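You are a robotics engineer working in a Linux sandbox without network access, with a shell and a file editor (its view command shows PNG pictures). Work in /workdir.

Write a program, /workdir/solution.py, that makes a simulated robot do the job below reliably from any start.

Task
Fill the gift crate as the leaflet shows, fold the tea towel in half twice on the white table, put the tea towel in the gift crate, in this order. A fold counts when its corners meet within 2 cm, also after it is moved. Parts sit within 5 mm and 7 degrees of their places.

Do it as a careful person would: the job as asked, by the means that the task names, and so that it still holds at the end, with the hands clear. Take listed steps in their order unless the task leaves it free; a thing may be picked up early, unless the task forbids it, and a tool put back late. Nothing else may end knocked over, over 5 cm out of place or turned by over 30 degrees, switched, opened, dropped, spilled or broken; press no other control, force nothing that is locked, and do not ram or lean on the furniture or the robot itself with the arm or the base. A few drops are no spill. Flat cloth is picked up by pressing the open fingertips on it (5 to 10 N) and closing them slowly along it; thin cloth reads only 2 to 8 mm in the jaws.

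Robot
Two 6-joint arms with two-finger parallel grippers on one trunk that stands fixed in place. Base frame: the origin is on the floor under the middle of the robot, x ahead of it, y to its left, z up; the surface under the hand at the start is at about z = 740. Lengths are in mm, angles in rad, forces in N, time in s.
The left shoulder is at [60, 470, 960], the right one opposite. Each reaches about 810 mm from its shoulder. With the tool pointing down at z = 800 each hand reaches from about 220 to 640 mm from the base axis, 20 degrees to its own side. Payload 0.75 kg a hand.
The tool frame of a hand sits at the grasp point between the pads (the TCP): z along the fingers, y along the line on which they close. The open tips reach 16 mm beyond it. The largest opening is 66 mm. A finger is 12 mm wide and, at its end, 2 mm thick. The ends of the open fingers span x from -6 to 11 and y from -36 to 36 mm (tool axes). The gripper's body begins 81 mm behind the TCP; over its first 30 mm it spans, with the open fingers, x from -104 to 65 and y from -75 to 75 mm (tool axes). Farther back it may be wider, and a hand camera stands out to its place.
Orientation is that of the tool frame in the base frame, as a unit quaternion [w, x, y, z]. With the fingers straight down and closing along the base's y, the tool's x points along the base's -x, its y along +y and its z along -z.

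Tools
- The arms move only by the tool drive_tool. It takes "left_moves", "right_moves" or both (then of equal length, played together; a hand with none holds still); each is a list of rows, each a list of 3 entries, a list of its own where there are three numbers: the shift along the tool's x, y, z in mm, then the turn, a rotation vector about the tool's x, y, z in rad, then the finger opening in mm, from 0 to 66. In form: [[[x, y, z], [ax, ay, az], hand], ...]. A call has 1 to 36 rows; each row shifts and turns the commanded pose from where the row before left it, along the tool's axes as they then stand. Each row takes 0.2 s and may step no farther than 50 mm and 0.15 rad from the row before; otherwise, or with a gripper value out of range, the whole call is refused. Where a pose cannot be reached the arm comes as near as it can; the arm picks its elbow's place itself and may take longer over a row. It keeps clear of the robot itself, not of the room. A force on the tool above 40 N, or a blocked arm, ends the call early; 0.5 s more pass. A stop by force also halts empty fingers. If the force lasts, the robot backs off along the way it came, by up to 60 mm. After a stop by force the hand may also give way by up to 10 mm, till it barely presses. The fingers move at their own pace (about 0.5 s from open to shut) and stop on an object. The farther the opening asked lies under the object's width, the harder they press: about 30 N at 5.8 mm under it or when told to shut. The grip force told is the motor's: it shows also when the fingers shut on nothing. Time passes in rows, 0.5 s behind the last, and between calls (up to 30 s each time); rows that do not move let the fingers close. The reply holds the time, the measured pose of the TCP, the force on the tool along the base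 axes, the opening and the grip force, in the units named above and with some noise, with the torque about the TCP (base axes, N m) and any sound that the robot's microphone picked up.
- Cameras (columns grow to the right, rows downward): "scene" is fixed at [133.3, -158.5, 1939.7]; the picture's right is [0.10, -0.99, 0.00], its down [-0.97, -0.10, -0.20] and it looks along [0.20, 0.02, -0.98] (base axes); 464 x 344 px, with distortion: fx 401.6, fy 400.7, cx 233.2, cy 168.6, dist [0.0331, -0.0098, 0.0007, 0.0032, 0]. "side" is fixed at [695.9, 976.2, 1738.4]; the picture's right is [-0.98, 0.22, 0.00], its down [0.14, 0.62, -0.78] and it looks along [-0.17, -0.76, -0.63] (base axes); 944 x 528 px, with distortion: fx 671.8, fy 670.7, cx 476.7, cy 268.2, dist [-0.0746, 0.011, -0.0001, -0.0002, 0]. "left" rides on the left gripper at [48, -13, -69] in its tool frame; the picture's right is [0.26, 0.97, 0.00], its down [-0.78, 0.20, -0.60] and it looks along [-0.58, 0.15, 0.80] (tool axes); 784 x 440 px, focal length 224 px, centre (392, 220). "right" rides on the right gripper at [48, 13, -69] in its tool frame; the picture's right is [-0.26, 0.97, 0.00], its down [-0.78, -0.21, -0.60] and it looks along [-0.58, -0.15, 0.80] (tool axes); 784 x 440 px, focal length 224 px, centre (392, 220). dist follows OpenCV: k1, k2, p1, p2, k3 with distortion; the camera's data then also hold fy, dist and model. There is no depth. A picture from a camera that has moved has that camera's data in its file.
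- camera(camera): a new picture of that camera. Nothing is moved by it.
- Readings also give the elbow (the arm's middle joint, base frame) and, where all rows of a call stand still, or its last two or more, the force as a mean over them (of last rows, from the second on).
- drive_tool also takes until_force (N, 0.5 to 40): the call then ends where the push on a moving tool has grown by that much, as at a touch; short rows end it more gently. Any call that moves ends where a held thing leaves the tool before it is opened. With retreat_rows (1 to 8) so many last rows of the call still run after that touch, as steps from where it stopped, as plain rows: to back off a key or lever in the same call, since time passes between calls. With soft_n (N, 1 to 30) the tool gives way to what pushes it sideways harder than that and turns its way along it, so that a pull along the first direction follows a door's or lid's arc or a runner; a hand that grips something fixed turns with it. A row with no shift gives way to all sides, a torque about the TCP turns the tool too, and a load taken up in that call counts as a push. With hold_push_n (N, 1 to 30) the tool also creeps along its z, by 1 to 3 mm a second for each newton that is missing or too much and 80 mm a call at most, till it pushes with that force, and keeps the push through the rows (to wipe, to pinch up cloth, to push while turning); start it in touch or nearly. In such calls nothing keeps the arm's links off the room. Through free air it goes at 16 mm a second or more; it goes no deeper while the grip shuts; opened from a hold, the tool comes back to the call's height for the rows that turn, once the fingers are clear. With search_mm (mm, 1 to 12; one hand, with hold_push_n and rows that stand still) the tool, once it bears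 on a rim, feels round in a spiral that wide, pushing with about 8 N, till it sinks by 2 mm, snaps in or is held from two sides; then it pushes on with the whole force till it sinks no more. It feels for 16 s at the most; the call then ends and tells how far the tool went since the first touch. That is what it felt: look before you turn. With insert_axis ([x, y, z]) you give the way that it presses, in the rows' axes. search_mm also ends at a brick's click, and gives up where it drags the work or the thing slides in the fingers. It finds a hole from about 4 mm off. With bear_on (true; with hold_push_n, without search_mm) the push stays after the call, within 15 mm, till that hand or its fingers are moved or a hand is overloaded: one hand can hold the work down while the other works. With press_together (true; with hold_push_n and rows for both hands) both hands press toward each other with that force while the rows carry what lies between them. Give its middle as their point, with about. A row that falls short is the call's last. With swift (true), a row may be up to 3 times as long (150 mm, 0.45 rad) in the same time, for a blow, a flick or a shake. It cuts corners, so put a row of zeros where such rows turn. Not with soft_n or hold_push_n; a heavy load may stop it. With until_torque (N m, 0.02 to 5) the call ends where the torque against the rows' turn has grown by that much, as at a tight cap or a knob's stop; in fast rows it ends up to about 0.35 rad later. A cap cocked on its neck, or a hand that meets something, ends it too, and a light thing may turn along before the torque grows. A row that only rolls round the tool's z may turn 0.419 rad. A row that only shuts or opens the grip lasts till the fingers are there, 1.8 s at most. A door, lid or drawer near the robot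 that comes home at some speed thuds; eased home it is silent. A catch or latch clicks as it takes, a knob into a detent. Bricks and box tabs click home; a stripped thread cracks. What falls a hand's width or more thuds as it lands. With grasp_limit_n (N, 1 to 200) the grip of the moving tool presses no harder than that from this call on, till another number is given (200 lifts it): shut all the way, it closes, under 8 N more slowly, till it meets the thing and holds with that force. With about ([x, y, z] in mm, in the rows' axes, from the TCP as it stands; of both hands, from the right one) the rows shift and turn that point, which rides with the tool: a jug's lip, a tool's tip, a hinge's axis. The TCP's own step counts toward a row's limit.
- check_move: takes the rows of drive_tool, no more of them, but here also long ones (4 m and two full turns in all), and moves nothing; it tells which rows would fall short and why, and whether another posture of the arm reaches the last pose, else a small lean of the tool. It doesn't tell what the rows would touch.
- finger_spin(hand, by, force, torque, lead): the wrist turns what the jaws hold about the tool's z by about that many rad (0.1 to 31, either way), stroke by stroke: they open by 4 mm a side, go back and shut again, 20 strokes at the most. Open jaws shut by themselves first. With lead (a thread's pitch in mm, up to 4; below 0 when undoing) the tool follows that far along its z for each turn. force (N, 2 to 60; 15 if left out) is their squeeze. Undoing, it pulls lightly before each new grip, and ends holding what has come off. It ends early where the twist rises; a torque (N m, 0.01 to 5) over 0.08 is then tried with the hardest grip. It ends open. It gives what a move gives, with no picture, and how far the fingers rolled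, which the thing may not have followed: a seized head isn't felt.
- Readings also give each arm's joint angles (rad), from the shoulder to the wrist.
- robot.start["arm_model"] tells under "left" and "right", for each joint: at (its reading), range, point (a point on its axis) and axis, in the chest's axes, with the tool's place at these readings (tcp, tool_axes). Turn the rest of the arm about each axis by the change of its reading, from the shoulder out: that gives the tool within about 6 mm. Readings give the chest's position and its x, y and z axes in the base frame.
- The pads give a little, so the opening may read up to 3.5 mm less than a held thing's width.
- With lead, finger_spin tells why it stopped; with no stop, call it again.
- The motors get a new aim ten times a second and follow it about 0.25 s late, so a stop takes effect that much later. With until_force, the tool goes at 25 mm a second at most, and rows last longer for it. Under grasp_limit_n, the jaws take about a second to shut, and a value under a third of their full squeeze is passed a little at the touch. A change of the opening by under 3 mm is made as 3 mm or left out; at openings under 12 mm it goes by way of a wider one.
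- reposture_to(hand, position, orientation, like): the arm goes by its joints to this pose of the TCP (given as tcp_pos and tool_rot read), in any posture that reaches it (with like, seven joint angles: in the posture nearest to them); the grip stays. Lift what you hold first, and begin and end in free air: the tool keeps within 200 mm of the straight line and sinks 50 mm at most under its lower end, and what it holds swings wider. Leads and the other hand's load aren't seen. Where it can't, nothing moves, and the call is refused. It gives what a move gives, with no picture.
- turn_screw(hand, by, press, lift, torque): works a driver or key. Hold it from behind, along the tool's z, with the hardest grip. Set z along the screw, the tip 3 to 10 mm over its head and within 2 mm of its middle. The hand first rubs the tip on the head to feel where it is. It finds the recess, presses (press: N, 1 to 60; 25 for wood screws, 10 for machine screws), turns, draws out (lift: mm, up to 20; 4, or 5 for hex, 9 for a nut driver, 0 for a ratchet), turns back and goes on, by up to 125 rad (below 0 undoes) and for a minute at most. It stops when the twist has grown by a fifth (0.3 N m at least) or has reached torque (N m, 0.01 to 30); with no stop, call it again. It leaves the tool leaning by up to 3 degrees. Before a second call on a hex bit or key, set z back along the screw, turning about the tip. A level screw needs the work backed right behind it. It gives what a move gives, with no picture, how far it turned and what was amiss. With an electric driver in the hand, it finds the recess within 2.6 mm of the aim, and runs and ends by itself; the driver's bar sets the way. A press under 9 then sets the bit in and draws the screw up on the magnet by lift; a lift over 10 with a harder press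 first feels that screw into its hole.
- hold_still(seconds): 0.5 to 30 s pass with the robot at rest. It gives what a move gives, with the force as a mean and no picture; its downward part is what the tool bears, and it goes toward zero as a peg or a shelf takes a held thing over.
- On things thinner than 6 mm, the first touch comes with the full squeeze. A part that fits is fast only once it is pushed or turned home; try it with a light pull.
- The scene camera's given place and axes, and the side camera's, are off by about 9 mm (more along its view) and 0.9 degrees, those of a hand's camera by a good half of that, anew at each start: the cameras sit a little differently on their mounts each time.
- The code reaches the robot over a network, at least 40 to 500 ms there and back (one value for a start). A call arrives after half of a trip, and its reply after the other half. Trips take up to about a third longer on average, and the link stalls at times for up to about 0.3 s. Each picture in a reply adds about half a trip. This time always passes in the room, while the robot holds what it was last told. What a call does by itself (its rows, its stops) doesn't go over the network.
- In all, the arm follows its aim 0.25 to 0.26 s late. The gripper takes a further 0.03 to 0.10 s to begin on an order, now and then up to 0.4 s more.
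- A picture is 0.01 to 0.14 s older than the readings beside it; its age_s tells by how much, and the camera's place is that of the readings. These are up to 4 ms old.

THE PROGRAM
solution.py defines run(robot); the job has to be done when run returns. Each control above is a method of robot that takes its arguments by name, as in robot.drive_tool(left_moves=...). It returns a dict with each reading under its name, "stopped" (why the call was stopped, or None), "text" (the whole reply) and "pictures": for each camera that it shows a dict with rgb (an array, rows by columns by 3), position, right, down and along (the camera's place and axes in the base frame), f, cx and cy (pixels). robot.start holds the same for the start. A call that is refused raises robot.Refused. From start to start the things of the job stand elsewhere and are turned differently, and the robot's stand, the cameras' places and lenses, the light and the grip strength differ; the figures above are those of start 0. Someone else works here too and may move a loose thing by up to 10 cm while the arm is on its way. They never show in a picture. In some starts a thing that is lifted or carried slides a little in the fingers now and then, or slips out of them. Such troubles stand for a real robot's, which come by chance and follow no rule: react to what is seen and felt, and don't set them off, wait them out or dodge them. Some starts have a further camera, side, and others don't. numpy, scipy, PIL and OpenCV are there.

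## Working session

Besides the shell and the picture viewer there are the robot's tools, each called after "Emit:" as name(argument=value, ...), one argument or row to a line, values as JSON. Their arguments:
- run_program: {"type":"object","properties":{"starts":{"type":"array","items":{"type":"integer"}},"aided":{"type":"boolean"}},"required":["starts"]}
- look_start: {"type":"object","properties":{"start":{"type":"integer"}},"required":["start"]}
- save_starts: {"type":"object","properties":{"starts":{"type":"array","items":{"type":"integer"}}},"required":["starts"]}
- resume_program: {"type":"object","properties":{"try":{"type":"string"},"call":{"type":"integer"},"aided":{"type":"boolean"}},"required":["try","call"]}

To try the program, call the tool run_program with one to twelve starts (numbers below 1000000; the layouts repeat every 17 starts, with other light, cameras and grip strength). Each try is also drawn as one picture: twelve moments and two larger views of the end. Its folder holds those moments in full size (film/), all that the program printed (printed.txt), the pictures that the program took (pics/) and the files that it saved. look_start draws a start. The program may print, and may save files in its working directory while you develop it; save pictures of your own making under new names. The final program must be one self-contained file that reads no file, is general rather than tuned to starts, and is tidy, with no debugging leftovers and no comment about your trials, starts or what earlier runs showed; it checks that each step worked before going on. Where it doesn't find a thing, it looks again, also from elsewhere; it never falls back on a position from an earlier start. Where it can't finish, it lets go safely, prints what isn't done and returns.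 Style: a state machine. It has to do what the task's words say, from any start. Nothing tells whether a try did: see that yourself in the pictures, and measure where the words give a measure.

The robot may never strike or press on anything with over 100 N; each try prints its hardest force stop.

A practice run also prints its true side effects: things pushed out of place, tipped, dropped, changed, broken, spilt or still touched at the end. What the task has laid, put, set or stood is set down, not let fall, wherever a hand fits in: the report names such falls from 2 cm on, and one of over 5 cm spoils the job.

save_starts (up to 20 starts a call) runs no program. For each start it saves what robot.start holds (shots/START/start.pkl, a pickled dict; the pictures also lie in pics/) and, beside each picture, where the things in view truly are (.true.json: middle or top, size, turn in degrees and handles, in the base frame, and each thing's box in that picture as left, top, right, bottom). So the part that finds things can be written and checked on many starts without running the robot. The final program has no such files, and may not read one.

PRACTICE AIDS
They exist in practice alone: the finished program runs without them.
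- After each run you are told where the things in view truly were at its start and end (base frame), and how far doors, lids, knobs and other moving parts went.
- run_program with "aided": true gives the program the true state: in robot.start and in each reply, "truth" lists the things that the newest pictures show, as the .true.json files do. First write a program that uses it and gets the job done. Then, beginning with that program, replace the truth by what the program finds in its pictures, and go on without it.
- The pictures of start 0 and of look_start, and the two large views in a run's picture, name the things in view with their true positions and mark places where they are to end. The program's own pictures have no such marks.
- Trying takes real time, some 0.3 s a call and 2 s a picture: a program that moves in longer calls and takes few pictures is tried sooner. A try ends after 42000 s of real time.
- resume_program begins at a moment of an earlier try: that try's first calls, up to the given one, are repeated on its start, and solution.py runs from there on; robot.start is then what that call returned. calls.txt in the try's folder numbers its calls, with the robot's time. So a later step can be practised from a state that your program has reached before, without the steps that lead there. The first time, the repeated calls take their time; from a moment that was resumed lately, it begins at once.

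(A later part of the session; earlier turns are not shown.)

```bash
cd /workdir; cat src/d_rig.py; cat src/e_models.py
```

```text
# --------------------------------------------------------------------------
# Calibration while working: every sighting of a standing thing ties the cameras together
# --------------------------------------------------------------------------

SCENE_SPREAD = np.r_[6, 6, 10, vec(0.6, 0.6, 0.6) * DEG]
SIGHTING_NOISE = np.r_[0.6, 0.6, 0.6, vec(0.15, 0.15, 0.15) * DEG]


class Unknown:
    def __init__(self, size):
        self.error = np.zeros(size)


class Landmark(Unknown):
    """A thing that stands level and still."""

    def __init__(self, place, yaw):
        super().__init__(3)
        self.first, self.turn = level(place, yaw), pose()

    def placed(self, error):
        return nudged(self.first, vec(error[0], error[1], 0, 0, 0, error[2]))

    @property
    def pose(self):
        return self.placed(self.error) @ self.turn


class Survey:
    """Least squares over the `error` of all that is registered."""

    def __init__(self):
        self.slots, self.spread, self.facts = {}, np.zeros(0), []

    def register(self, owner, spread):
        self.slots[owner] = np.arange(len(spread)) + len(self.spread)
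        self.spread = np.r_[self.spread, spread]
        return owner

    def landmark(self, T, z=TABLE):
        return self.register(Landmark(at_height(T[:3, 3], z), heading(T[:3, 0])), (60, 60, 0.3))

    def add(self, owners, residual):
        """Add a fact: residual(*errors of the owners) should be zero, with unit variance."""
        self.facts.append({"owners": owners, "residual": residual, "at": None})
        for _ in range(3):
            self.solve()

    def linearise(self, fact, index, x):
        cuts = np.cumsum([len(owner.error) for owner in fact["owners"]])[:-1]
        values = [fact["residual"](*np.split(y * self.spread[index], cuts))
                  for y in np.vstack([x, x + 1e-3 * np.eye(len(x))])]
        fact.update(at=x, value=values[0], slope=(np.array(values[1:]) - values[0]).T / 1e-3)

    def solve(self):
        x = np.concatenate([owner.error for owner in self.slots]) / self.spread
        normal, pull = np.eye(len(x)), -x
        for fact in self.facts:
            index = np.concatenate([self.slots[owner] for owner in fact["owners"]])
            fresh = fact["at"] is None
            if fresh or abs(x[index] - fact["at"]).max() > 0.4:
                self.linearise(fact, index, x[index])
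            miss = fact["value"] + fact["slope"] @ (x[index] - fact["at"])
            weight = 0.1 if fresh else 1 / (1 + miss @ miss / 25)
            normal[np.ix_(index, index)] += weight * fact["slope"].T @ fact["slope"]
            pull[index] -= weight * fact["slope"].T @ miss
        x = (x + np.linalg.solve(normal, pull)) * self.spread
        for owner, index in self.slots.items():
            owner.error = x[index]


def whitener(info, vague, noise):
    """The matrix that scales a miss to unit variance; the rows of `noise` are further errors of a fit."""
    covariance = np.linalg.inv(info + np.diag(vague ** -2.0)) + noise.T @ noise
    return np.linalg.inv(np.linalg.cholesky(covariance))


# --------------------------------------------------------------------------
# The robot: moving and looking in true coordinates
# --------------------------------------------------------------------------

class Trouble(Exception):
    """A step did not work."""


class Rig:
    def __init__(self, robot):
        self.robot = robot
        self.survey, self.tints = Survey(), collections.defaultdict(list)
        self.left, self.right = self.arms = [Arm(side, robot.start) for side in ("left", "right")]
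        self.scene = self.survey.register(Unknown(6), SCENE_SPREAD)
        for arm in self.arms:
            self.survey.register(arm, ARM_SPREAD)
            self.anchor(arm)
            self.seat_camera(self.view(arm, robot.start["pictures"][arm.side]), 1.0)

    def anchor(self, arm):
        """The fingertips lie within some millimetres of where they are read."""
        q, tip = arm.joints, arm.reading[:3, 3]
        self.survey.add([arm], lambda error: (apply(arm.deviation(q, error), tip) - tip) / 5)

    def seat_camera(self, view, scale=0.3):
        """Learn from the fingers in a picture how the hand's camera sits."""
        arm = view.arm
        seat = arm.camera
        outline = np.concatenate([pieces(a, b, 5) for a, b in FINGER_EDGES])
        one, other = fingers([outline], arm.width)
        edges = np.concatenate([one, other[:, ::-1]])
        fit = EdgeFit(View(view.picture, seat), lambda x: apply(seat @ inv(nudged(seat, x)), edges),
                      LIGHTER, ARM_SPREAD[11:] * scale, contrast=0.1)
        if fit.share > 0.5:
            found = nudged(seat, fit.x)
            scaled = whitener(3 * fit.info, 10 * ARM_SPREAD[11:], np.diag(0.03 * ARM_SPREAD[11:]))
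            self.survey.add([arm], lambda error: scaled @ gap(found, nudged(arm.seat, error[11:])))

    def view(self, arm, picture, alone=False):
        view = View(picture, tints=self.tints[arm])
        told = view.T
        view.arm, view.picture = arm, picture
        if arm is None:
            view.owner, view.placed = self.scene, lambda error: nudged(told, error)
        else:
            q, reading = arm.joints, told @ inv(arm.seat)
            view.owner = arm
            view.placed = lambda error: arm.deviation(q, error) @ reading @ nudged(arm.seat, error[11:])
            arm.reading = reading
        view.T = view.placed(view.owner.error)
        for other in [arm] if alone else self.arms:
            view.hidden |= view.cover(other.parts()[:4 if other is arm else None], 1 if arm is None else 2)
        return view

    def look(self, arm=None, alone=False):
        """A new picture from an arm's camera, or from the scene camera; `alone` if the other arm hides nothing."""
        name = "scene" if arm is None else arm.side
        return self.view(arm, self.robot.camera(camera=name)["pictures"][name], alone)

    def sighted(self, view, mark, fit):
        """Tell the survey that a rigid fit in this view shows the landmark."""
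        blur = np.r_[(fit.pose[:3, 3] - view.eye) * 0.8 / fit.size, 0, 0, 0]
        scaled = whitener(fit.info, np.r_[50, 50, 50, 0.3, 0.3, 0.3], np.vstack([np.diag(SIGHTING_NOISE), blur]))
        quarters = round(heading((inv(mark.first) @ fit.pose)[:3, 0]) / (math.pi / 2))
        before, after = inv(fit.pivot) @ view.T, level((0, 0, 0), quarters * math.pi / 2) @ inv(fit.pose) @ fit.pivot
        placed = view.placed

        def residual(camera_error, mark_error):
            return scaled @ gap(np.eye(4), before @ inv(placed(camera_error)) @ mark.placed(mark_error) @ after)
        self.survey.add([view.owner, mark], residual)
        corrected = view.placed(view.owner.error)
        fit.pose, view.T = corrected @ inv(view.T) @ fit.pose, corrected

    def run(self, *paths, **options):
        """Play paths together. Returns None, or why they were stopped; the paths then keep the rows that are left."""
        paths = [path for path in paths if path.rows]
        total = max((len(path.rows) for path in paths), default=0)
        for first in range(0, total, 36):
            moves, swift, states = {}, False, {}
            for path in paths:
                rows = [path.rows[min(i, len(path.rows) - 1)] for i in range(first, min(first + 36, total))]
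                steps = [inv(before) @ row[0] for before, row in zip([path.arm.command] + [row[0] for row in rows], rows)]
                steps = [(step[:3, 3], rotvec(step[:3, :3])) for step in steps]
                swift |= any(norm(shift) > 49.9 or norm(turn) > 0.149 for shift, turn in steps)
                moves[path.arm.side + "_moves"] = [[np.round(shift, 4).tolist(), np.round(turn, 6).tolist(), row[1]]
                                                   for (shift, turn), row in zip(steps, rows)]
                states[path.arm] = rows[-1]
            reply = self.robot.drive_tool(**moves, **options, **({"swift": True} if swift else {}))
            for arm, state in states.items():
                arm.command, arm.opening, arm.aim, arm.trim, arm.play = state
            for arm in self.arms:
                arm.read(reply)
            if reply["stopped"]:
                dbg('STOP', reply["stopped"])  # DEV
                row = re.search(r"row (\d+)", reply["stopped"])
                for path in paths:
                    path.arm.rest()
                    path.rows = path.rows[first + (int(row[1]) - 1 if row else 36):] or path.rows[-1:]
                return reply["stopped"]
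            if "out of reach" in reply["text"]:
                dbg('STOP', re.search(".*out of reach.*", reply["text"])[0])  # DEV
                for path in paths:
                    path.arm.rest()
                    with contextlib.suppress(self.robot.Refused):
                        self.align(path.arm)
                if any(norm(gap(path.end, path.arm.pose)[:3]) > 20 for path in paths):
                    return "it is out of reach"
        return None

    def align(self, arm):
        """Send the arm to where it is by an absolute pose, so that its commanded pose is known."""
        x, y, z, w = Rotation.from_matrix(arm.reading[:3, :3]).as_quat()
        like = np.insert(arm.joints * arm.signs, 2, 0)
        reply = self.robot.reposture_to(hand=arm.side, position=arm.reading[:3, 3].tolist(),
                                        orientation=[w, x, y, z], like=like.tolist())
        arm.rest()
        arm.read(reply)

    def settle(self, *arms, within=1.5, tries=2):
        """Make up for sag and friction until the arms stand at their goals."""
        for _ in range(tries):
            dbg('   off', *[g6(gap(arm.goal, arm.pose)) for arm in arms])  # DEV
            astray = [arm for arm in arms if norm(gap(arm.pose, arm.goal) * (1, 1, 0.5, 50, 50, 100)) > within]
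            if not astray:
                return
            self.move(*(Path(arm).correct().wait(1) for arm in astray))

    def move(self, *paths, **options):
        stopped = self.run(*paths, **options)
        if stopped:
            raise Trouble(stopped)


# --------------------------------------------------------------------------
# The rigid things of the job: their shapes, and finding them in a picture
# --------------------------------------------------------------------------

DRIFT = np.r_[0.7, 0.7, 0.7, vec(0.2, 0.2, 0.2) * DEG]  # how far two views of a still thing may disagree


class Belief:
    """A pose, with the spread of its error in the frame `pivot`."""

    def __init__(self, T, shift, turn, pivot=None):
        self.pose, self.pivot = T, pose(T[:3, 3]) if pivot is None else pivot
        self.root = np.diag(np.r_[np.ones(3) * shift, np.ones(3) * turn])


class Model(Solid):
    """A thing that is known by its outline. Its frame lies in the middle of its foot.

    `tones` tells for each part how it stands out from what is behind it (None: only when it lies).
    """

    def __init__(self, colour, parts, tones, members=None):
        super().__init__(*parts)
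        self.colour, self.tones, self.members = colour, tones, members or [self]
        self.shown = [i for i, tone in enumerate(tones) if tone is not None]
        self.middle = self.high * UP / 2
        # On its side, with its top to the right, in a level frame under its middle.
        self.lying = pose(self.high[1] * UP, rot(math.pi / 2 * EX)) @ pose(-self.high[2] / 2 * UP)

    def alike(self, A, B):
        """Whether two poses put the thing in about the same place, with its top the same way."""
        return norm(apply(A, self.middle) - apply(B, self.middle)) < 20 and A[:3, 2] @ B[:3, 2] > 0.9

    def outline(self, view, T):
        """Edges that should show with the thing at T, and their tones."""
        edges, tones, shown = [], [], self.shown if T[2, 2] > 0.7 else range(len(self.parts))
        length = max(3.5, 7 * norm(T[:3, 3] - view.eye) / view.focal[0])
        for i in shown:
            rim = np.concatenate([pieces(a, b, length) for a, b in self.silhouette(i, apply(inv(T), view.eye))])
            rest = view.cover([apply(T, self.parts[j]) for j in shown if j != i])
            edges.append(rim[sample(rest, view.project(apply(T, rim.mean(1)))) == 0])
            tones += [self.tones[i] if i in self.shown else ANY] * len(edges[-1])
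        return np.concatenate(edges), np.reshape(tones, (-1, 3))

    def fit(self, view, guess, shift, turn, pivot=None):
        return self.refit(view, Belief(guess, shift, turn, pivot))

    def refit(self, view, belief, crate=None):
        """Fit the pose in all six ways. The result can serve as the belief for a further view.

        At the `crate`, its walls hide some edges, and what lies behind the others may be light or dark.
        """
        edges, tones = self.outline(view, belief.pose)
        if crate is not None:
            seen = ~behind_boxes(apply(inv(crate), view.eye), apply(inv(crate) @ belief.pose, edges.mean(1)), CRATE.boxes)
            edges, tones = edges[seen], tones[seen] if self.colour in LID_TONES else ANY
        pivot, root = belief.pivot, belief.root
        inside = inv(pivot) @ belief.pose
        fit = EdgeFit(view, lambda u: apply(pivot @ twist(root @ u) @ inside, edges), tones, np.ones(6))
        fit.root = np.linalg.cholesky(root @ np.linalg.inv(np.eye(6) + fit.info / 6) @ root.T + np.diag(DRIFT ** 2))
        fit.x, fit.info = root @ fit.x, np.linalg.inv(root).T @ fit.info @ np.linalg.inv(root)
        fit.pose, fit.pivot, fit.size = pivot @ twist(fit.x) @ inside, pivot, (self.high - self.low).max()
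        fit.model = self
        fit.merit = fit.score * min(1, 0.3 + self.filled(view, fit.pose)) if fit.share else 0.0
        return fit

    def filled(self, view, T):
        """How much of the thing's place in the picture has its colour."""
        if self.colour is None:
            return 1.0
        plain = [apply(T, part) for part, tone in zip(self.parts, self.tones) if tone is None and T[2, 2] < 0.7]
        inside = view.cover([apply(T, self.parts[i]) for i in self.shown]) > view.hidden | view.cover(plain)
        return float(view.likeness(self.colour, inside).sum() / (inside.sum() + 3))


def sweep(view, image, probes, low, high, yaws, count, cell=4.0):
    """Level poses in an area at which the image is higher at each probe's first point than at its second."""
    border = math.ceil(np.hypot(probes[..., 0], probes[..., 1]).max() / cell) + 1
    layers = {z: view.read(image, floor_plan(vec(*low) - border * cell, vec(*high) + border * cell, cell, TABLE + z))
              for z in np.unique(probes[..., 2])}

    def around(point):
        i, j = np.round(point[:2] / cell).astype(int)
        return layers[point[2]][border + i:i - border, border + j:j - border]
    scores = np.array([sum(np.fmax(np.minimum(around(a) - around(b), 1), 0)
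                           for a, b in np.dstack([apply(level((0, 0, 0), yaw), probes)[..., :2], probes[..., 2]]))
                       for yaw in yaws])
    peaks = np.argwhere((scores == ndimage.maximum_filter(scores, 9)) & (scores > 0.2 * len(probes)))
    found = []
    for k, i, j in peaks[np.argsort(-scores[tuple(peaks.T)])][:300]:
        T = level((low[0] + i * cell, low[1] + j * cell, TABLE), yaws[k])
        if len(found) < count and all(norm(gap(T, other) * (1, 1, 1, 60, 60, 60)) > 20 for other in found):
            found.append(T)
    return found


def rectangle(lo, hi, z):
    """The four sides of a level rectangle, anticlockwise."""
    c = [(lo[0], lo[1], z), (hi[0], lo[1], z), (hi[0], hi[1], z), (lo[0], hi[1], z)]
    return list(zip(c, c[1:] + c[:1]))


class Crate(Model):
    """The crate's y axis points toward the bays of the jars."""

    OUTER, INNER, RIM, FLOOR, SLOT, SOCKET_TOP = 133.0, 125.0, 40.0, 6.0, 68.0, 34.0
    SOCKETS = {"spoon": (-108, 86.5), "dipper": (-108, 115.5)}
    BAYS = {"red": (-67.75, 98.6), "purple": (-13.25, 98.6), "yellow": (41.25, 98.6), "green": (96.2, 98.6)}

    def __init__(self):
        o, i = self.OUTER, self.INNER
        self.edges, self.edge_tones = np.zeros((0, 2, 3)), np.zeros((0, 3))
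        self.lines(rectangle((-o, -o), (o, o), self.RIM), 22, ANY)
        self.lines(rectangle((-o, -o), (o, o), 1), 44, ANY)
        self.lines(rectangle((-i, -i), (i, i), self.RIM), 21, DARKER)
        self.walls = len(self.edges)
        self.boxes = [((-o, -o, 0), (o, -i, self.RIM)), ((-o, i, 0), (o, o, self.RIM)),
                      ((-o, -o, 0), (-i, o, self.RIM)), ((i, -o, 0), (o, o, self.RIM))]
        for x in -95 + 54.5 * np.arange(4):
            self.boxes.append(((x - 1.6, 75, 0), (x + 1.6, i, 28)))
            self.lines(rectangle(*self.boxes[-1], 28)[1::2], 17, LIGHTER)
        for x, y in itertools.product((-i, i - 7), (self.SLOT - 8.5, self.SLOT + 3.5)):
            self.boxes.append(((x, y, 0), (x + 7, y + 5, 38)))
            self.lines(rectangle(*self.boxes[-1], 38), 10, LIGHTER)
        for place in self.SOCKETS.values():
            self.lines(arc(at_height(place, self.SOCKET_TOP), 9, 10), 9, LIGHTER)
            self.lines(arc(at_height(place, self.SOCKET_TOP - 1), 4.1, 6), 9, DARKER)
        super().__init__("wood", [box(*corners) for corners in self.boxes], [ANY] * 4)

    def lines(self, lines, length, tone):
        edges = np.concatenate([pieces(a, b, length) for a, b in lines])
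        self.edges = np.concatenate([self.edges, edges])
        self.edge_tones = np.vstack([self.edge_tones, np.tile(tone, (len(edges), 1))])

    def outline(self, view, T):
        seen = ~behind_boxes(apply(inv(T), view.eye), self.edges.mean(1), self.boxes)
        return self.edges[seen], self.edge_tones[seen]


BROWNER = 0.6 * DARKER + 0.6 * WARMER
LID_TONES = {"red": vec(0.9, -0.9, -0.2), "purple": vec(-0.2, -0.9, 0.9),
             "yellow": vec(0.3, 0.7, -1.0), "green": vec(-1.2, 1.2, -0.2)}
SHAFT = cylinder(3.5, 0, 75, 12)

CRATE = Crate()
JARS = {colour: Model(colour, [cylinder(21.5, 44, 57, 32), cylinder(22.5, 0, 44)], [tone, None])
        for colour, tone in LID_TONES.items()}
DIVIDER = Model("wood", [box((-124, -3, 0), (124, 3, 42))], [BROWNER])
BLOCK = Model("wood", [box((-45, -22, 0), (45, 22, 18))], [BROWNER])
SPOON = Model(None, [SHAFT, ellipsoid((10.2, 2, 16.2), 88)], [DARKER, ANY])
DIPPER = Model("cream", [SHAFT, cylinder(9.5, 75, 97)], [ANY] * 2)
HOLDER = Model("wood", [box((-45, -18, 0), (45, 18, 12))] + [cylinder(9, 12, 40) + x * EX for x in (-28, 28)],
               [WARMER] * 3)


def printed(*corners):
    """A patch on the leaflet, its corners given to the right of its middle and up from its foot."""
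    return [up * unit((0.51, 0, 1)) + vec(depth, -right, 0) for right, up in corners for depth in (0, 0.5)]


# The leaflet with its stand, and the lower row of its pictures, which no shelf hides.
LEAFLET = Model("wood", [[(x, y, z) for x, z in ((-2, 0), (134, 268), (195, 0)) for y in (-212, 212)],
                         printed((83, 14), (185, 14), (185, 118), (83, 118)),
                         printed((-62, 28), (38, 12), (62, 95), (-38, 108)),
                         printed((-183, 22), (-103, 8), (-88, 70), (-163, 82))], [None] + [BROWNER] * 3)


def joined(*members):
    """One model of several, each given with its pose."""
    return Model("wood", [apply(T, part) for model, T in members for part in model.parts],
                 [tone for model, _ in members for tone in model.tones], [model for model, _ in members])


IN_BLOCK, IN_HOLDER = pose(6 * UP), {"spoon": pose((-28, 0, 12)), "dipper": pose((28, 0, 12))}
DIVIDER_IN_BLOCK = joined((BLOCK, pose()), (DIVIDER, IN_BLOCK))
FULL_HOLDER = joined((HOLDER, pose()), (SPOON, IN_HOLDER["spoon"]), (DIPPER, IN_HOLDER["dipper"]))
DIPPER_IN_HOLDER = joined((HOLDER, pose()), (DIPPER, IN_HOLDER["dipper"]))


def best_fit(view, model, guesses, shift, turn, least=0.5):
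    """The best of the fits from some guesses, or None if none shows enough of the thing."""
    best = None
    for guess in guesses:
        fit = model.fit(view, guess, shift, turn)
        worth = fit.merit * min(1, 2 * fit.used.mean())
        if worth > least:
            best, least = fit, worth
    return best


def brownness(view):
    return (view.shades @ vec(2.2, -0.5, -3.2)) * (1 - view.likeness("red"))


def find_crate(view, low, high):
    side = [[(t, 129, Crate.RIM), (t, 119, Crate.RIM)] for t in np.linspace(-110, 110, 9)]
    probes = np.concatenate([apply(level((0, 0, 0), k * math.pi / 2), side) for k in range(4)]).round()
    guesses = sweep(view, 7 * view.shades.mean(-1), probes, low, high, np.arange(0, 90, 2) * DEG, 6, 3.0)
    return best_fit(view, CRATE, guesses, 6, 0.03, 0.36)


def find_jar(jar, view, low, high):
    probes = np.array([[r * toward(a) + 54 * UP for r in (inner, 33)]
                       for a in np.arange(12) * math.pi / 6 for inner in (7, 16)])
    guesses = sweep(view, view.likeness(jar.colour), probes, low, high, [0], 6)
    return best_fit(view, jar, guesses, (5, 5, 3), 0.02)


def find_divider(view, low, high, model=DIVIDER_IN_BLOCK):
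    probes = np.array([[(x, 0, 32), (x, y, 32)] for x in (-115, -95, -75, -55, 55, 75, 95, 115) for y in (-26, 26)]
                      + [[(x, y, 18), (x, 3 * y, 18)] for x in (-30, 0, 30) for y in (-14, 14)], float)
    guesses = sweep(view, brownness(view), probes, low, high, np.arange(-90, 90, 3) * DEG, 8)
    return best_fit(view, model, guesses, (8, 8, 5), (0.03, 0.03, 0.05))


def find_lying(model, view, low, high):
    across, along = model.high[0], model.high[2] / 2
    probes = [[(side * max(across - 8, 0), share * along), (side * (across + 11), share * along)]
              for side in (-1, 1) for share in (-0.8, -0.3, 0.3, 0.8)]
    probes += [[(share * across, side * (along - 6)), (share * across, side * (along + 11))]
               for side in (-1, 1) for share in np.linspace(-0.7, 0.7, 1 + 2 * round(across / 30)) * (across > 15)]
    probes = np.dstack([probes, np.full((len(probes), 2), round(model.high[1]))])
    image = -1.5 * view.shades.min(-1)
    if model.colour in LID_TONES:
        image = 0.3 * np.minimum(image, 2) + 3 * view.likeness(model.colour)
    guesses = sweep(view, image, probes, low, high, np.arange(-90, 90, 3 if across > 100 else 10) * DEG, 8)
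    guesses = [T @ level((0, 0, 0), yaw) @ model.lying for T in guesses for yaw in (0, math.pi)]
    return best_fit(view, model, guesses, (7, 7, 3), (0.05, 0.05, 0.12), 0.4)


def find_leaflet(view, low, high):
    pairs = [((inner, up), (outer, up)) for inner, outer in ((172, 198), (96, 70), (25, 66), (-40, -74), (-160, -196))
             for up in (35, 55)] + [((right, 32), (right, 2)) for right in (-125, 10, 105, 165)]
    probes = np.array([printed(*pair)[::2] for pair in pairs]).round()
    guesses = sweep(view, brownness(view), probes, (520, low[1]), high, np.arange(-21, 22, 3) * DEG, 5)
    return best_fit(view, LEAFLET, guesses, (6, 6, 3), (0.01, 0.02, 0.03), 0.25)


def find_holder(view, low, high, model=FULL_HOLDER):
    probes = np.array([[(x, y, 10), (x, 4 * y, 10)] for x in (-36, 0, 36) for y in (-8, 8)]
                      + [[(x, 0, 10), (1.6 * x, 0, 10)] for x in (-38, 38)]
                      + [[(x, 0, z), (x + d, 0, z)] for x in (-28, 28) for z in (60, 98) for d in (-20, 20)], float)
    guesses = sweep(view, brownness(view), probes, low, high, np.arange(-90, 90, 12) * DEG, 8)
    guesses = [T @ level((0, 0, 0), yaw) for T in guesses for yaw in (0, math.pi)]
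    return best_fit(view, model, guesses, (6, 6, 4), (0.03, 0.03, 0.12))
```

```bash
cd /workdir; cat src/f_plan.py; cat src/c_arm.py
```

```text
# --------------------------------------------------------------------------
# The parts of the crate as the leaflet shows them, and the ways to hold them
# --------------------------------------------------------------------------

ROUND = [level((0, 0, 0), k * math.pi / 12) for k in range(24)]
QUARTERS, TWOFOLD = ROUND[::6], ROUND[::12]


class Grip:
    """A tool pose in a part's frame, with the fingertips `depth` beyond a point of the part."""

    def __init__(self, point, yaw, lean, width, cost=0.0, final=True, depth=6.0):
        R = downward(yaw * DEG, lean * DEG)
        self.tool = pose(point - R @ (TIP - depth * UP), R)
        self.width, self.cost, self.final = width, cost, final
        self.wide, self.ajar = min(OPEN, width + 30), width + 7
        self.scrapes = False  # whether the fingertips go down to the table

    def fits(self, width):
        return max(self.width - 4.5, 1.2) < width < self.width + 1.3


def lying_grips(model, points, yaws, width, depth):
    """Grips for a part that lies on its side, at points above the table under its middle."""
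    grips = [Grip(point, yaw, lean, width, 2 + abs(lean - 15) / 30, False, depth)
             for point, yaw, lean in itertools.product(points, yaws, (-15, 10, 35, 52))]
    for grip in grips:
        grip.tool, grip.wide, grip.scrapes = inv(model.lying) @ grip.tool, min(OPEN, width + 22), model.high[1] < 15
    return grips


class Part:
    """`home` is its place in the crate, reached from `entry` mm above; `turns` leave it looking the same."""

    def __init__(self, name, model, home, entry, turns, grips, wobble=0.012):
        self.name, self.model, self.entry, self.turns = name, model, entry, turns
        self.wobble = wobble  # how far it may lean in its place
        self.home = pose(at_height(home, Crate.FLOOR))
        self.grips = [grip for grip in grips if clearance(hand(grip.width + 4), grip.tool, [(model, pose())]) > 0.5]
        self.pose = None  # where it stands, if that is known
        self.last = None  # where it was before it went astray
        self.finds = []  # where it has been found since
        self.arm = self.grip = self.in_hand = None
        self.packed, self.retries = False, 0


def leaflet_parts():
    """The divider first, then the jars, then the spoon and the dipper."""
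    leans = (-15, 0, 15, 25, 35, 45)
    divider = [Grip((x, 0, 31), 0, lean, 6, abs(lean - 10) / 30 - x / 6, depth=4) for lean in leans for x in (0, -30)]
    divider += [Grip((x, 0, 28), 0, lean, 6, abs(x) / 30, final=False) for x, lean in
                [*itertools.product((-55, -70, -85), (35, 45, 55)), (-100, 25), (70, -35), (85, -20), (100, 0)]]
    jar = [Grip((0, 0, z), 0, lean, 44, abs(lean - 10) / 30 + z / 20) for lean in leans[1:] + (55,) for z in (42, 50)]
    shaft = [(47, 45), (47, 55), (47, 65), (49, 75), (53, 55), (53, 65), (55, 82)]
    spoon = [Grip((0, 0, 92), 0, lean, 4, abs(lean - 30) / 20) for lean in leans]
    spoon += [Grip((0, 0, 90), 90, lean, 20, 5 + abs(lean - 25) / 30) for lean in leans]
    spoon += [Grip((0, 0, z), yaw, lean, 7, 1 + abs(yaw - 90) / 60, depth=8) for z, lean in shaft for yaw in range(0, 180, 15)]
    dipper = [Grip((0, 0, 88), 0, lean, 19, abs(lean - 30) / 20) for lean in leans]
    dipper += [Grip((0, 0, z), 0, lean, 7, 1.0, final=False, depth=8) for z, lean in shaft]
    divider += lying_grips(DIVIDER, [(x, 0, 3) for x in (-75, 0, 75)], (0, 180), 42, 2)
    jar += lying_grips(JARS["red"], [(0, 0, 22.5)], (90, -90), 44, 7)
    spoon += lying_grips(SPOON, [(0, y, 3.5) for y in (15, -5, 35)], (90, -90), 7, 2.5)
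    dipper += lying_grips(DIPPER, [(0, 5, 6.5), (0, 30, 5)], (90, -90), 7, 4.5)
    return ([Part("divider", DIVIDER, (0, Crate.SLOT), 34, TWOFOLD, divider)]
            + [Part(colour + " jar", JARS[colour], bay, 42, ROUND, jar) for colour, bay in Crate.BAYS.items()]
            + [Part("spoon", SPOON, Crate.SOCKETS["spoon"], 28, TWOFOLD, spoon, 0.04),
               Part("dipper", DIPPER, Crate.SOCKETS["dipper"], 28, ROUND, dipper, 0.04)])


# --------------------------------------------------------------------------
# Choosing grips and ways that keep clear of everything
# --------------------------------------------------------------------------

# The table, the robot's own stand, the wall and its shelf.
ROOM = Solid(box((100, -1100, 600), (900, 600, TABLE)), box((-200, -800, 600), (160, 800, 852)),
             box((815, -1100, 600), (950, 1100, 1500)), box((470, -1100, 1380), (950, 1100, 1500)))
STAND = Solid(box((-200, -800, 600), (165, 800, 865)))
MEETINGS = [vec(400, 0, 880), vec(360, -50, 880), vec(360, 50, 880)]


def backed(T, distance):
    return shifted(T, -distance * T[:3, 2])


def reachable(arm, T, d):
    """T shifted by d, or by as much of it as is in reach."""
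    ends = [shifted(T, share * d) for share in (1, 0.7, 0.4)]
    return next((end for end in ends if arm.strain(end) < math.inf), ends[-1])


def cheapest(options):
    """The option whose first entry, its cost, is least."""
    return min(options, key=lambda option: option[0], default=(math.inf, None))


def access(arm, part, T, grip, opening, obstacles, heap=()):
    """The cost of the easiest way to reach a part at T with a grip, and the part's pose turned to suit it.

    The hand keeps clear of the obstacles, and if it can, of the heap of cloth.
    """
    options = []
    for turned in (T @ turn for turn in part.turns):
        tool = turned @ grip.tool
        cost = arm.strain(tool)
        if cost < math.inf and apply(tool, hand(opening).points)[:, 2].min() > TABLE - 4 and apply(tool, PALM)[:, 2].min() > TABLE + 7:
            cost += (arm.strain(shifted(tool, (part.entry + 20) * UP)) + arm.strain(backed(tool, 50))) / 3
            options.append((cost + grip.cost, turned))
    best = (math.inf, None)
    for cost, turned in sorted(options, key=lambda option: option[0]):
        if cost >= best[0]:
            break
        tool = turned @ grip.tool
        stages = [(opening, tool), (opening, backed(tool, 25)), (OPEN, backed(tool, 65))]
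        stages += [(grip.width, shifted(tool, height * UP)) for height in (0, 20, 40)]
        room = min(clearance(hand(width), place, obstacles, 12) for width, place in stages)
        if room > 1:
            buried = ramp(clearance(hand(opening), tool, heap, 10), 10, -20)
            best = cheapest([best, (cost + 4 * ramp(room, 12, 1) ** 2 + 8 * buried, turned)])
    return best


def accesses(arm, part, T, obstacles, heap, placing):
    """(cost, grip, turned pose) for each grip with which the part can be picked at T, or placed there."""
    found = [(*access(arm, part, T, grip, grip.ajar if placing else grip.wide, obstacles, heap), grip)
             for grip in part.grips if grip.final or not placing]
    return sorted(((cost, grip, turned) for cost, turned, grip in found if cost < math.inf), key=lambda o: o[0])


def meeting(part, giver, held, taker, grip):
    """The cost of passing the part from the grip `held` to `grip`, its pose for that, and the taker's turn."""
    best = (math.inf, None, None)
    tilts = [(0, pose())] + [(1.5, pose(R=rot(0.8 * np.cross(UP, held.tool[:3, 2]))))] * int(abs(held.tool[2, 2]) < 0.6)
    places = [(cost + giver.strain(T @ held.tool) + giver.strain(backed(T @ held.tool, 50)) / 3, T)
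              for cost, tilt in tilts for T in (pose(point) @ turn @ tilt for point in MEETINGS for turn in ROUND)]
    places = [(cost, T) for cost, T in places if cost < 3 and (T @ held.tool)[2, 2] < 0.05]
    for turn in part.turns[::2 if part.turns is ROUND else 1]:
        tool = turn @ grip.tool
        room = min(clearance(hand(grip.wide), backed(tool, coming), [(hand(held.wide), backed(held.tool, leaving))])
                   for coming, leaving in ((50, 0), (0, 0), (0, 25), (0, 50)))
        if room > 12:
            crowding = 3 * ramp(room, 30, 12) ** 2
            best = cheapest([best] + [(crowding + cost + taker.strain(T @ tool) + taker.strain(backed(T @ tool, 60)) / 3,
                                       T, turn) for cost, T in places if crowding + cost < best[0]])
    return best


def handover(part, giver, picks, taker, placings):
    """The cheapest (cost, pick, placing, meeting pose, turn) that joins a pick with a placing."""
    best = (math.inf, None)
    pairs = sorted(itertools.product(picks, placings), key=lambda pair: pair[0][0] + pair[1][0])
    for pick, placing in pairs:
        if pick[0] + placing[0] + 1.5 >= best[0]:
            break
        if norm(apply(pick[1].tool, TIP) - apply(placing[1].tool, TIP)) > 25:
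            cost, T, turn = meeting(part, giver, pick[1], taker, placing[1])
            best = cheapest([best, (cost + pick[0] + placing[0], pick, placing, T, turn)])
    return best


def route(arm, T, opening, load, obstacles):
    """A path to T, lifted as far as is needed to pass the obstacles. `load` is the part in the hand."""
    shape = hand(round(max(arm.width, opening)))

    def room(tool):
        carried = [(shape, tool)] + ([] if load is None else [(load.model, tool @ load.in_hand)])
        return np.array([min(clearance(*body, [obstacle], 22) for body in carried) for obstacle in obstacles])

    def raised(tool, z):
        inward = unit(at_height(arm.shoulder - tool[:3, 3], 0))
        lifted = [shifted(tool, (z - tool[2, 3]) * (UP + slope * inward)) for slope in (0, 0.4, 1)]
        return next((above for above in lifted if z > tool[2, 3] and arm.strain(above) < math.inf), tool)
    start = arm.goal
    enough, options = np.minimum(room(start), room(T)) - 2, []
    for lift in (0, 25, 50, 85, 130, 200):
        z = min(start[2, 3], T[2, 3]) + lift
        stops = [start, raised(start, z), raised(T, z), T]
        least = np.min([room(tool) for A, B in zip(stops, stops[1:]) for tool in arm.between(A, B, 30)], 0)
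        lack = (np.maximum(enough - least, 0) * (1 + 9 * ramp(least, 12, 0))).sum()
        options.append((lack + lift / 12, stops))
        if lack < 2:
            break
    dbg('  route', arm.side, [round(o[0]) for o in options]) if len(options) > 1 else 0  # DEV
    stops, path = cheapest(options)[1], Path(arm).open(opening)
    for A, B in zip(stops, stops[1:]):
        if A is not B:
            path.swing(B, 100 if load is None else 60)
    return path


def side_look(arm, tool, obstacles):
    """A pose from which the hand's camera sees what lies between the fingertips at `tool` from one side."""
    def cost(T):
        return arm.strain(T) + 20 * ramp(clearance(hand(OPEN), T, obstacles), 25, 5)
    poses = [backed(tool @ pose(TIP, rot(angle * EX)) @ pose(-TIP), 95) for angle in (-0.55, 0.55)]
    least, T = cheapest((cost(T), T) for T in poses)
    return T if least < 12 else None


def overhead(arm, point, height):
    """A pose from which the hand's camera looks straight down on a point, with the fingers out of the way."""
    options, way = [], heading(point - arm.shoulder)
    for yaw, lean in itertools.product(np.arange(-6, 7) * 0.4, np.arange(-0.3, 0.8, 0.1)):
        R = downward(way + yaw, lean, way)
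        T = pose(point + height * UP - R @ arm.camera[:3, 3], R)
        options.append((arm.strain(T) + 30 * (R[2, 0] - 0.24) ** 2 + 3 * R[2, 1] ** 2, T))
    cost, T = cheapest(options)
    return T if cost < 9 else gaze(arm, point, height)


def gaze(arm, point, distance, yaw=0.0, lean=0.25):
    """A pose from which the hand's camera sees a point past the fingers; yaw counts from the arm's own way."""
    options, way = [], heading(point - arm.shoulder)
    for more_lean, less_yaw in itertools.product((0, 0.15, -0.15, 0.3, 0.45, 0.6, 0.75), (1, 0.5, 0)):
        R = downward(way + yaw * less_yaw, lean + more_lean)
        T = pose(point - R @ (vec(48, 0, -69) + distance * unit((-0.2, 0, 1))), R)
        options.append((arm.strain(T) + 3 * abs(more_lean) + 2 * (1 - less_yaw) + 9 * ramp(T[2, 3], 880, 840), T))
    cost, T = cheapest(options)
    return T if cost < 9 or distance > 700 else gaze(arm, point, distance + 60, yaw, lean)


# --------------------------------------------------------------------------
# The arms: kinematics, shape, and the error between reading and true pose
# --------------------------------------------------------------------------

OPEN = 66.0
TIP = vec(3, 0, 16)  # middle of the fingertips in the tool frame
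PADS = pose(TIP - 6 * UP)  # where the pads bear on a rigid thing
FLANGE = np.array([[0.0, 0, 1], [0, 1, 0], [-1, 0, 0]])

# One finger in the tool frame, y counted from its pad: straight edges and convex parts.
FINGER_EDGES = [((-2.1, 0.33, 14.7), (-23.6, 6.3, -44.7)), ((7.0, 0.1, 17.95), (-0.2, 0.0, 17.7)),
                ((14.9, 14.75, -12.0), (8.9, 2.35, 17.2)), ((8.0, 2.2, -21.9), (11.3, 4.2, -39.6)),
                ((11.5, 5.9, -50.95), (2.0, 6.2, -50.75))]
FINGER_PARTS = [
    [(8, 0, 18), (-1, 0, 18), (9, 2, 17), (-1, 2, 17), (15, 15, -12), (-12, 15, -12),
     (19, 4, -37), (20, 24, -37), (-26, 7, -50), (-26, 25, -50)],
    [(x, y, z) for x, z in ((20, -36), (28, -44), (30, -50), (19, -80), (-26, -50), (-26, -80)) for y in (5, 27)]]
# The rest of the hand: rail, housing, camera and wrist.
PALM_PARTS = [box((-32, -75, -111), (24, 75, -81)),
              [(x, y, z) for x, z in ((-104, -97), (-114, -119), (-68, -138), (-32, -134), (-32, -108))
               for y in (-25, 25)],
              box((24, -22, -92), (65, 22, -68)), box((-38, -38, -220), (38, 38, -111))]
PALM = np.vstack(PALM_PARTS)

# Joint zeros, place and tilt of the arm's foot, and the camera's seat: how far each may be off.
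ARM_SPREAD = np.r_[vec(0.8, 0.7, 0.7, 2.5, 1.8, 2.5) * DEG, 7, 7, 7, vec(0.15, 0.15) * DEG,
                   3.5, 3.5, 3.5, vec(0.35, 0.35, 0.35) * DEG]
# How far each joint trails its command, and what a stretched arm adds to that.
FRICTION = vec(2.4, 4.0, 6.6, 3.0, 4.0, 1.8) / 1000
STRETCH_FRICTION = vec(0, 9.7, 0, 0, 0, 0) / 1000
STRETCH_SAG = vec(0, 17, 11, 0, 0, 0) / 1000


class Arm:
    def __init__(self, side, start):
        model = start["arm_model"][side]
        self.side = side
        self.outward = 1 if side == "left" else -1
        self.signs = vec(-self.outward, 1, 1, -self.outward, 1, -self.outward)
        points = np.array(model["point"])
        self.shoulder = points[1] + start["chest position"]
        self.upper, self.fore = norm(points[3] - points[1]), norm(points[5] - points[3])
        self.length = norm(model["tcp"] - points[5])
        self.limits = np.delete(np.array(model["range"]), 2, 0)
        at = np.delete(model["at"], 2) * self.signs
        elbow = points[3] - points[1]
        self.crook = math.atan2(elbow @ toward(at[0]), elbow[2]) - at[1]
        self.error = np.zeros(len(ARM_SPREAD))
        self.read(start)
        self.seat = inv(self.reading) @ camera_pose(start["pictures"][side])
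        self.opening = min(self.width, OPEN)
        self.rest()

    def rest(self):
        """Take it that the arm is told to stay where it is."""
        self.command, self.aim = self.reading, self.solve(self.reading)
        self.trim, self.play = np.zeros(6), np.zeros(6)

    def read(self, reply):
        w, x, y, z = reply[self.side + "_tool_rot"]
        self.reading = pose(reply[self.side + "_tcp_pos"], Rotation.from_quat([x, y, z, w]).as_matrix())
        self.joints = np.delete(reply[self.side + "_joint angles"], 2) * self.signs
        self.force = np.array(reply[self.side + "_force"])
        self.width, self.grasp = reply[self.side + "_width"], reply[self.side + "_grasp_force"]

    def links(self, q):
        """Elbow, wrist and tool pose for joint angles."""
        R = rot(q[0] * UP)
        elbow = self.shoulder + R @ rot((q[1] + self.crook) * EY)[:, 2] * self.upper
        R = R @ rot((q[1] + q[2] - math.pi / 2) * EY)
        wrist = elbow + R[:, 0] * self.fore
        R = R @ rot(q[3] * EX) @ rot(q[4] * EY)
        return elbow, wrist, pose(wrist + R[:, 0] * self.length, R @ rot(q[5] * EX) @ FLANGE)

    def solve(self, T):
        """Joint angles for a tool pose as it is read, or for the nearest one in reach."""
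        w = T[:3, 3] - T[:3, 2] * self.length - self.shoulder
        d, rise = min(max(norm(w), 100), self.upper + self.fore - 1), math.asin(w[2] / norm(w))
        lift = rise + math.acos((self.upper ** 2 + d * d - self.fore ** 2) / (2 * self.upper * d))
        pitch = math.acos((self.fore ** 2 + d * d - self.upper ** 2) / (2 * self.fore * d)) - rise
        M = (rot(heading(w) * UP) @ rot(pitch * EY)).T @ T[:3, :3] @ FLANGE.T
        return vec(heading(w), math.pi / 2 - lift - self.crook, pitch + lift + self.crook,
                   math.atan2(M[1, 0], -M[2, 0]), math.acos(min(1, M[0, 0])), math.atan2(M[0, 1], M[0, 2]))

    def foot(self, error):
        return pose(self.shoulder) @ twist(np.r_[error[6:11], 0]) @ pose(-self.shoulder)

    def deviation(self, q, error):
        """The motion that takes the pose read at these joint angles to the true one."""
        return self.foot(error) @ self.links(q + error[:6])[2] @ inv(self.links(q)[2])

    def joints_for(self, T):
        """The joint readings with which the tool is truly at T."""
        return self.solve(inv(self.foot(self.error)) @ T) - self.error[:6]

    def pose_at(self, q):
        return self.foot(self.error) @ self.links(q + self.error[:6])[2]

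    def strain(self, T):
        """How awkward it is to hold the tool at T; infinite where it is out of easy reach."""
        spare = self.upper + self.fore - norm(T[:3, 3] - T[:3, 2] * self.length - self.shoulder - self.error[6:9])
        if not 8 < spare < 470:
            return math.inf
        q = self.joints_for(T)
        if q[4] < 0.22 or (q < self.limits[:, 0] + 0.04).any() or (q > self.limits[:, 1] - 0.04).any():
            return math.inf
        return 3 * ramp(spare, 90, 8) ** 2 + 2 * ramp(q[4], 0.7, 0.22) ** 2 + (q[3] / 2) ** 2 + (q[5] / 3) ** 4

    def between(self, A, B, step, eased=False):
        """Poses after A up to B, about `step` mm apart, with the joints turning evenly and no hump on the way."""
        q0, q1 = self.joints_for(A), self.joints_for(B)

        def at(s):
            T = self.pose_at(q0 + (q1 - q0) * s)
            return shifted(T, (A[2, 3] + (B[2, 3] - A[2, 3]) * s - T[2, 3]) * UP)
        track = [at(s) for s in np.linspace(0, 1, 7)]
        effort = 6 * max(max(norm(g[:3]), 300 * norm(g[3:])) for g in map(gap, track, track[1:]))
        pace = np.ones(math.ceil(effort / step + 0.01))
        pace = np.r_[0.4, pace, 0.4] if eased else pace
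        return [at(s) for s in pace.cumsum() / pace.sum()]

    @property
    def pose(self):
        return self.deviation(self.joints, self.error) @ self.reading

    @property
    def goal(self):
        """The true pose that the arm was last sent to."""
        return self.pose_at(self.aim)

    @property
    def camera(self):
        return nudged(self.seat, self.error[11:])

    def parts(self):
        """Convex parts of the whole arm as it stands."""
        elbow, wrist, _ = self.links(self.joints)
        cube, T = box((-36,) * 3, (36,) * 3), self.pose
        return ([apply(T, part) for part in fingers(FINGER_PARTS, self.width) + PALM_PARTS]
                + [np.vstack([elbow + cube, end + cube]) for end in (wrist, self.shoulder)])


def fingers(shapes, width):
    """Shapes of one finger, placed for both fingers at an opening."""
    return [(np.array(shape) + EY * width / 2) * (1, side, 1) for side in (-1, 1) for shape in shapes]


@functools.lru_cache(None)
def hand(opening):
    return Solid(*fingers(FINGER_PARTS, opening), *PALM_PARTS)


class Path:
    """Rows for one arm, given as true poses. Each joint is led by as much as its friction holds it back."""

    def __init__(self, arm):
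        self.arm, self.rows = arm, []
        self.end, self.opening = arm.goal, arm.opening
        self.trim, self.play, self.wanted = arm.trim, arm.play, arm.aim + arm.trim

    def add(self, T):
        arm = self.arm
        aim = arm.joints_for(T)
        self.play = np.clip(self.play + (aim + self.trim - self.wanted) / 0.0008, -1, 1)
        self.end, self.wanted = T, aim + self.trim
        stretch = norm((T[:3, 3] - 100 * T[:3, 2] - arm.shoulder)[:2]) / 500
        lead = self.play * (FRICTION + stretch * STRETCH_FRICTION) - stretch * STRETCH_SAG
        self.rows.append((arm.links(self.wanted + lead)[2], self.opening, aim, self.trim, self.play))
        return self

    def correct(self, gain=1.0, height=True):
        """Make up for what the arm stands off its goal; with height false, only sideways."""
        arm = self.arm
        goal = arm.goal if height else pose(at_height(arm.goal[:3, 3], arm.pose[2, 3]), arm.goal[:3, :3])
        self.trim = np.clip(self.trim + gain * (arm.joints_for(goal) - arm.joints_for(arm.pose)), -0.05, 0.05)
        return self

    def open(self, opening):
        """Set the opening for the rows that follow."""
        self.opening = float(np.clip(opening, 0, OPEN))
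        return self

    def wait(self, rows):
        for _ in range(rows):
            self.add(self.end)
        return self

    def line(self, T, step=40.0, rows=None):
        """Straight to T, at most `step` mm a row. A correction fades on the way."""
        first, way = self.end, gap(self.end, T)
        rows = rows or math.ceil(max(norm(way[:3]) / step, norm(way[3:]) / min(0.13, step / 150), 1))
        for i in range(rows):
            self.trim = self.trim * (1 - 0.8 * ramp(norm(way[:3]), 70, 130)) ** (1 / rows)
            self.add(nudged(first, way * (i + 1) / rows))
        return self

    def glide(self, T, point, rows):
        """To T with a point of the tool going straight, and the joints turning about evenly."""
        q0, q1, begin, end = *map(self.arm.joints_for, (self.end, T)), apply(self.end, point), apply(T, point)
        for s in np.arange(1, rows + 1) / rows:
            turned = self.arm.pose_at(q0 + (q1 - q0) * s)
            self.trim = self.trim * (1 - 0.8 * ramp(norm(end - begin), 70, 130)) ** (1 / rows)
            self.add(shifted(turned, begin + (end - begin) * s - apply(turned, point)))
        return self

    def by(self, d, step=40.0):
        return self.line(shifted(self.end, d), step)

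    def swing(self, T, step=100.0):
        """To T with all joints turning evenly."""
        track, trim = self.arm.between(self.end, T, step, eased=True), self.trim
        for i, place in enumerate(track, 1):
            self.trim = trim * (1 - i / len(track))
            self.add(place)
        return self
```

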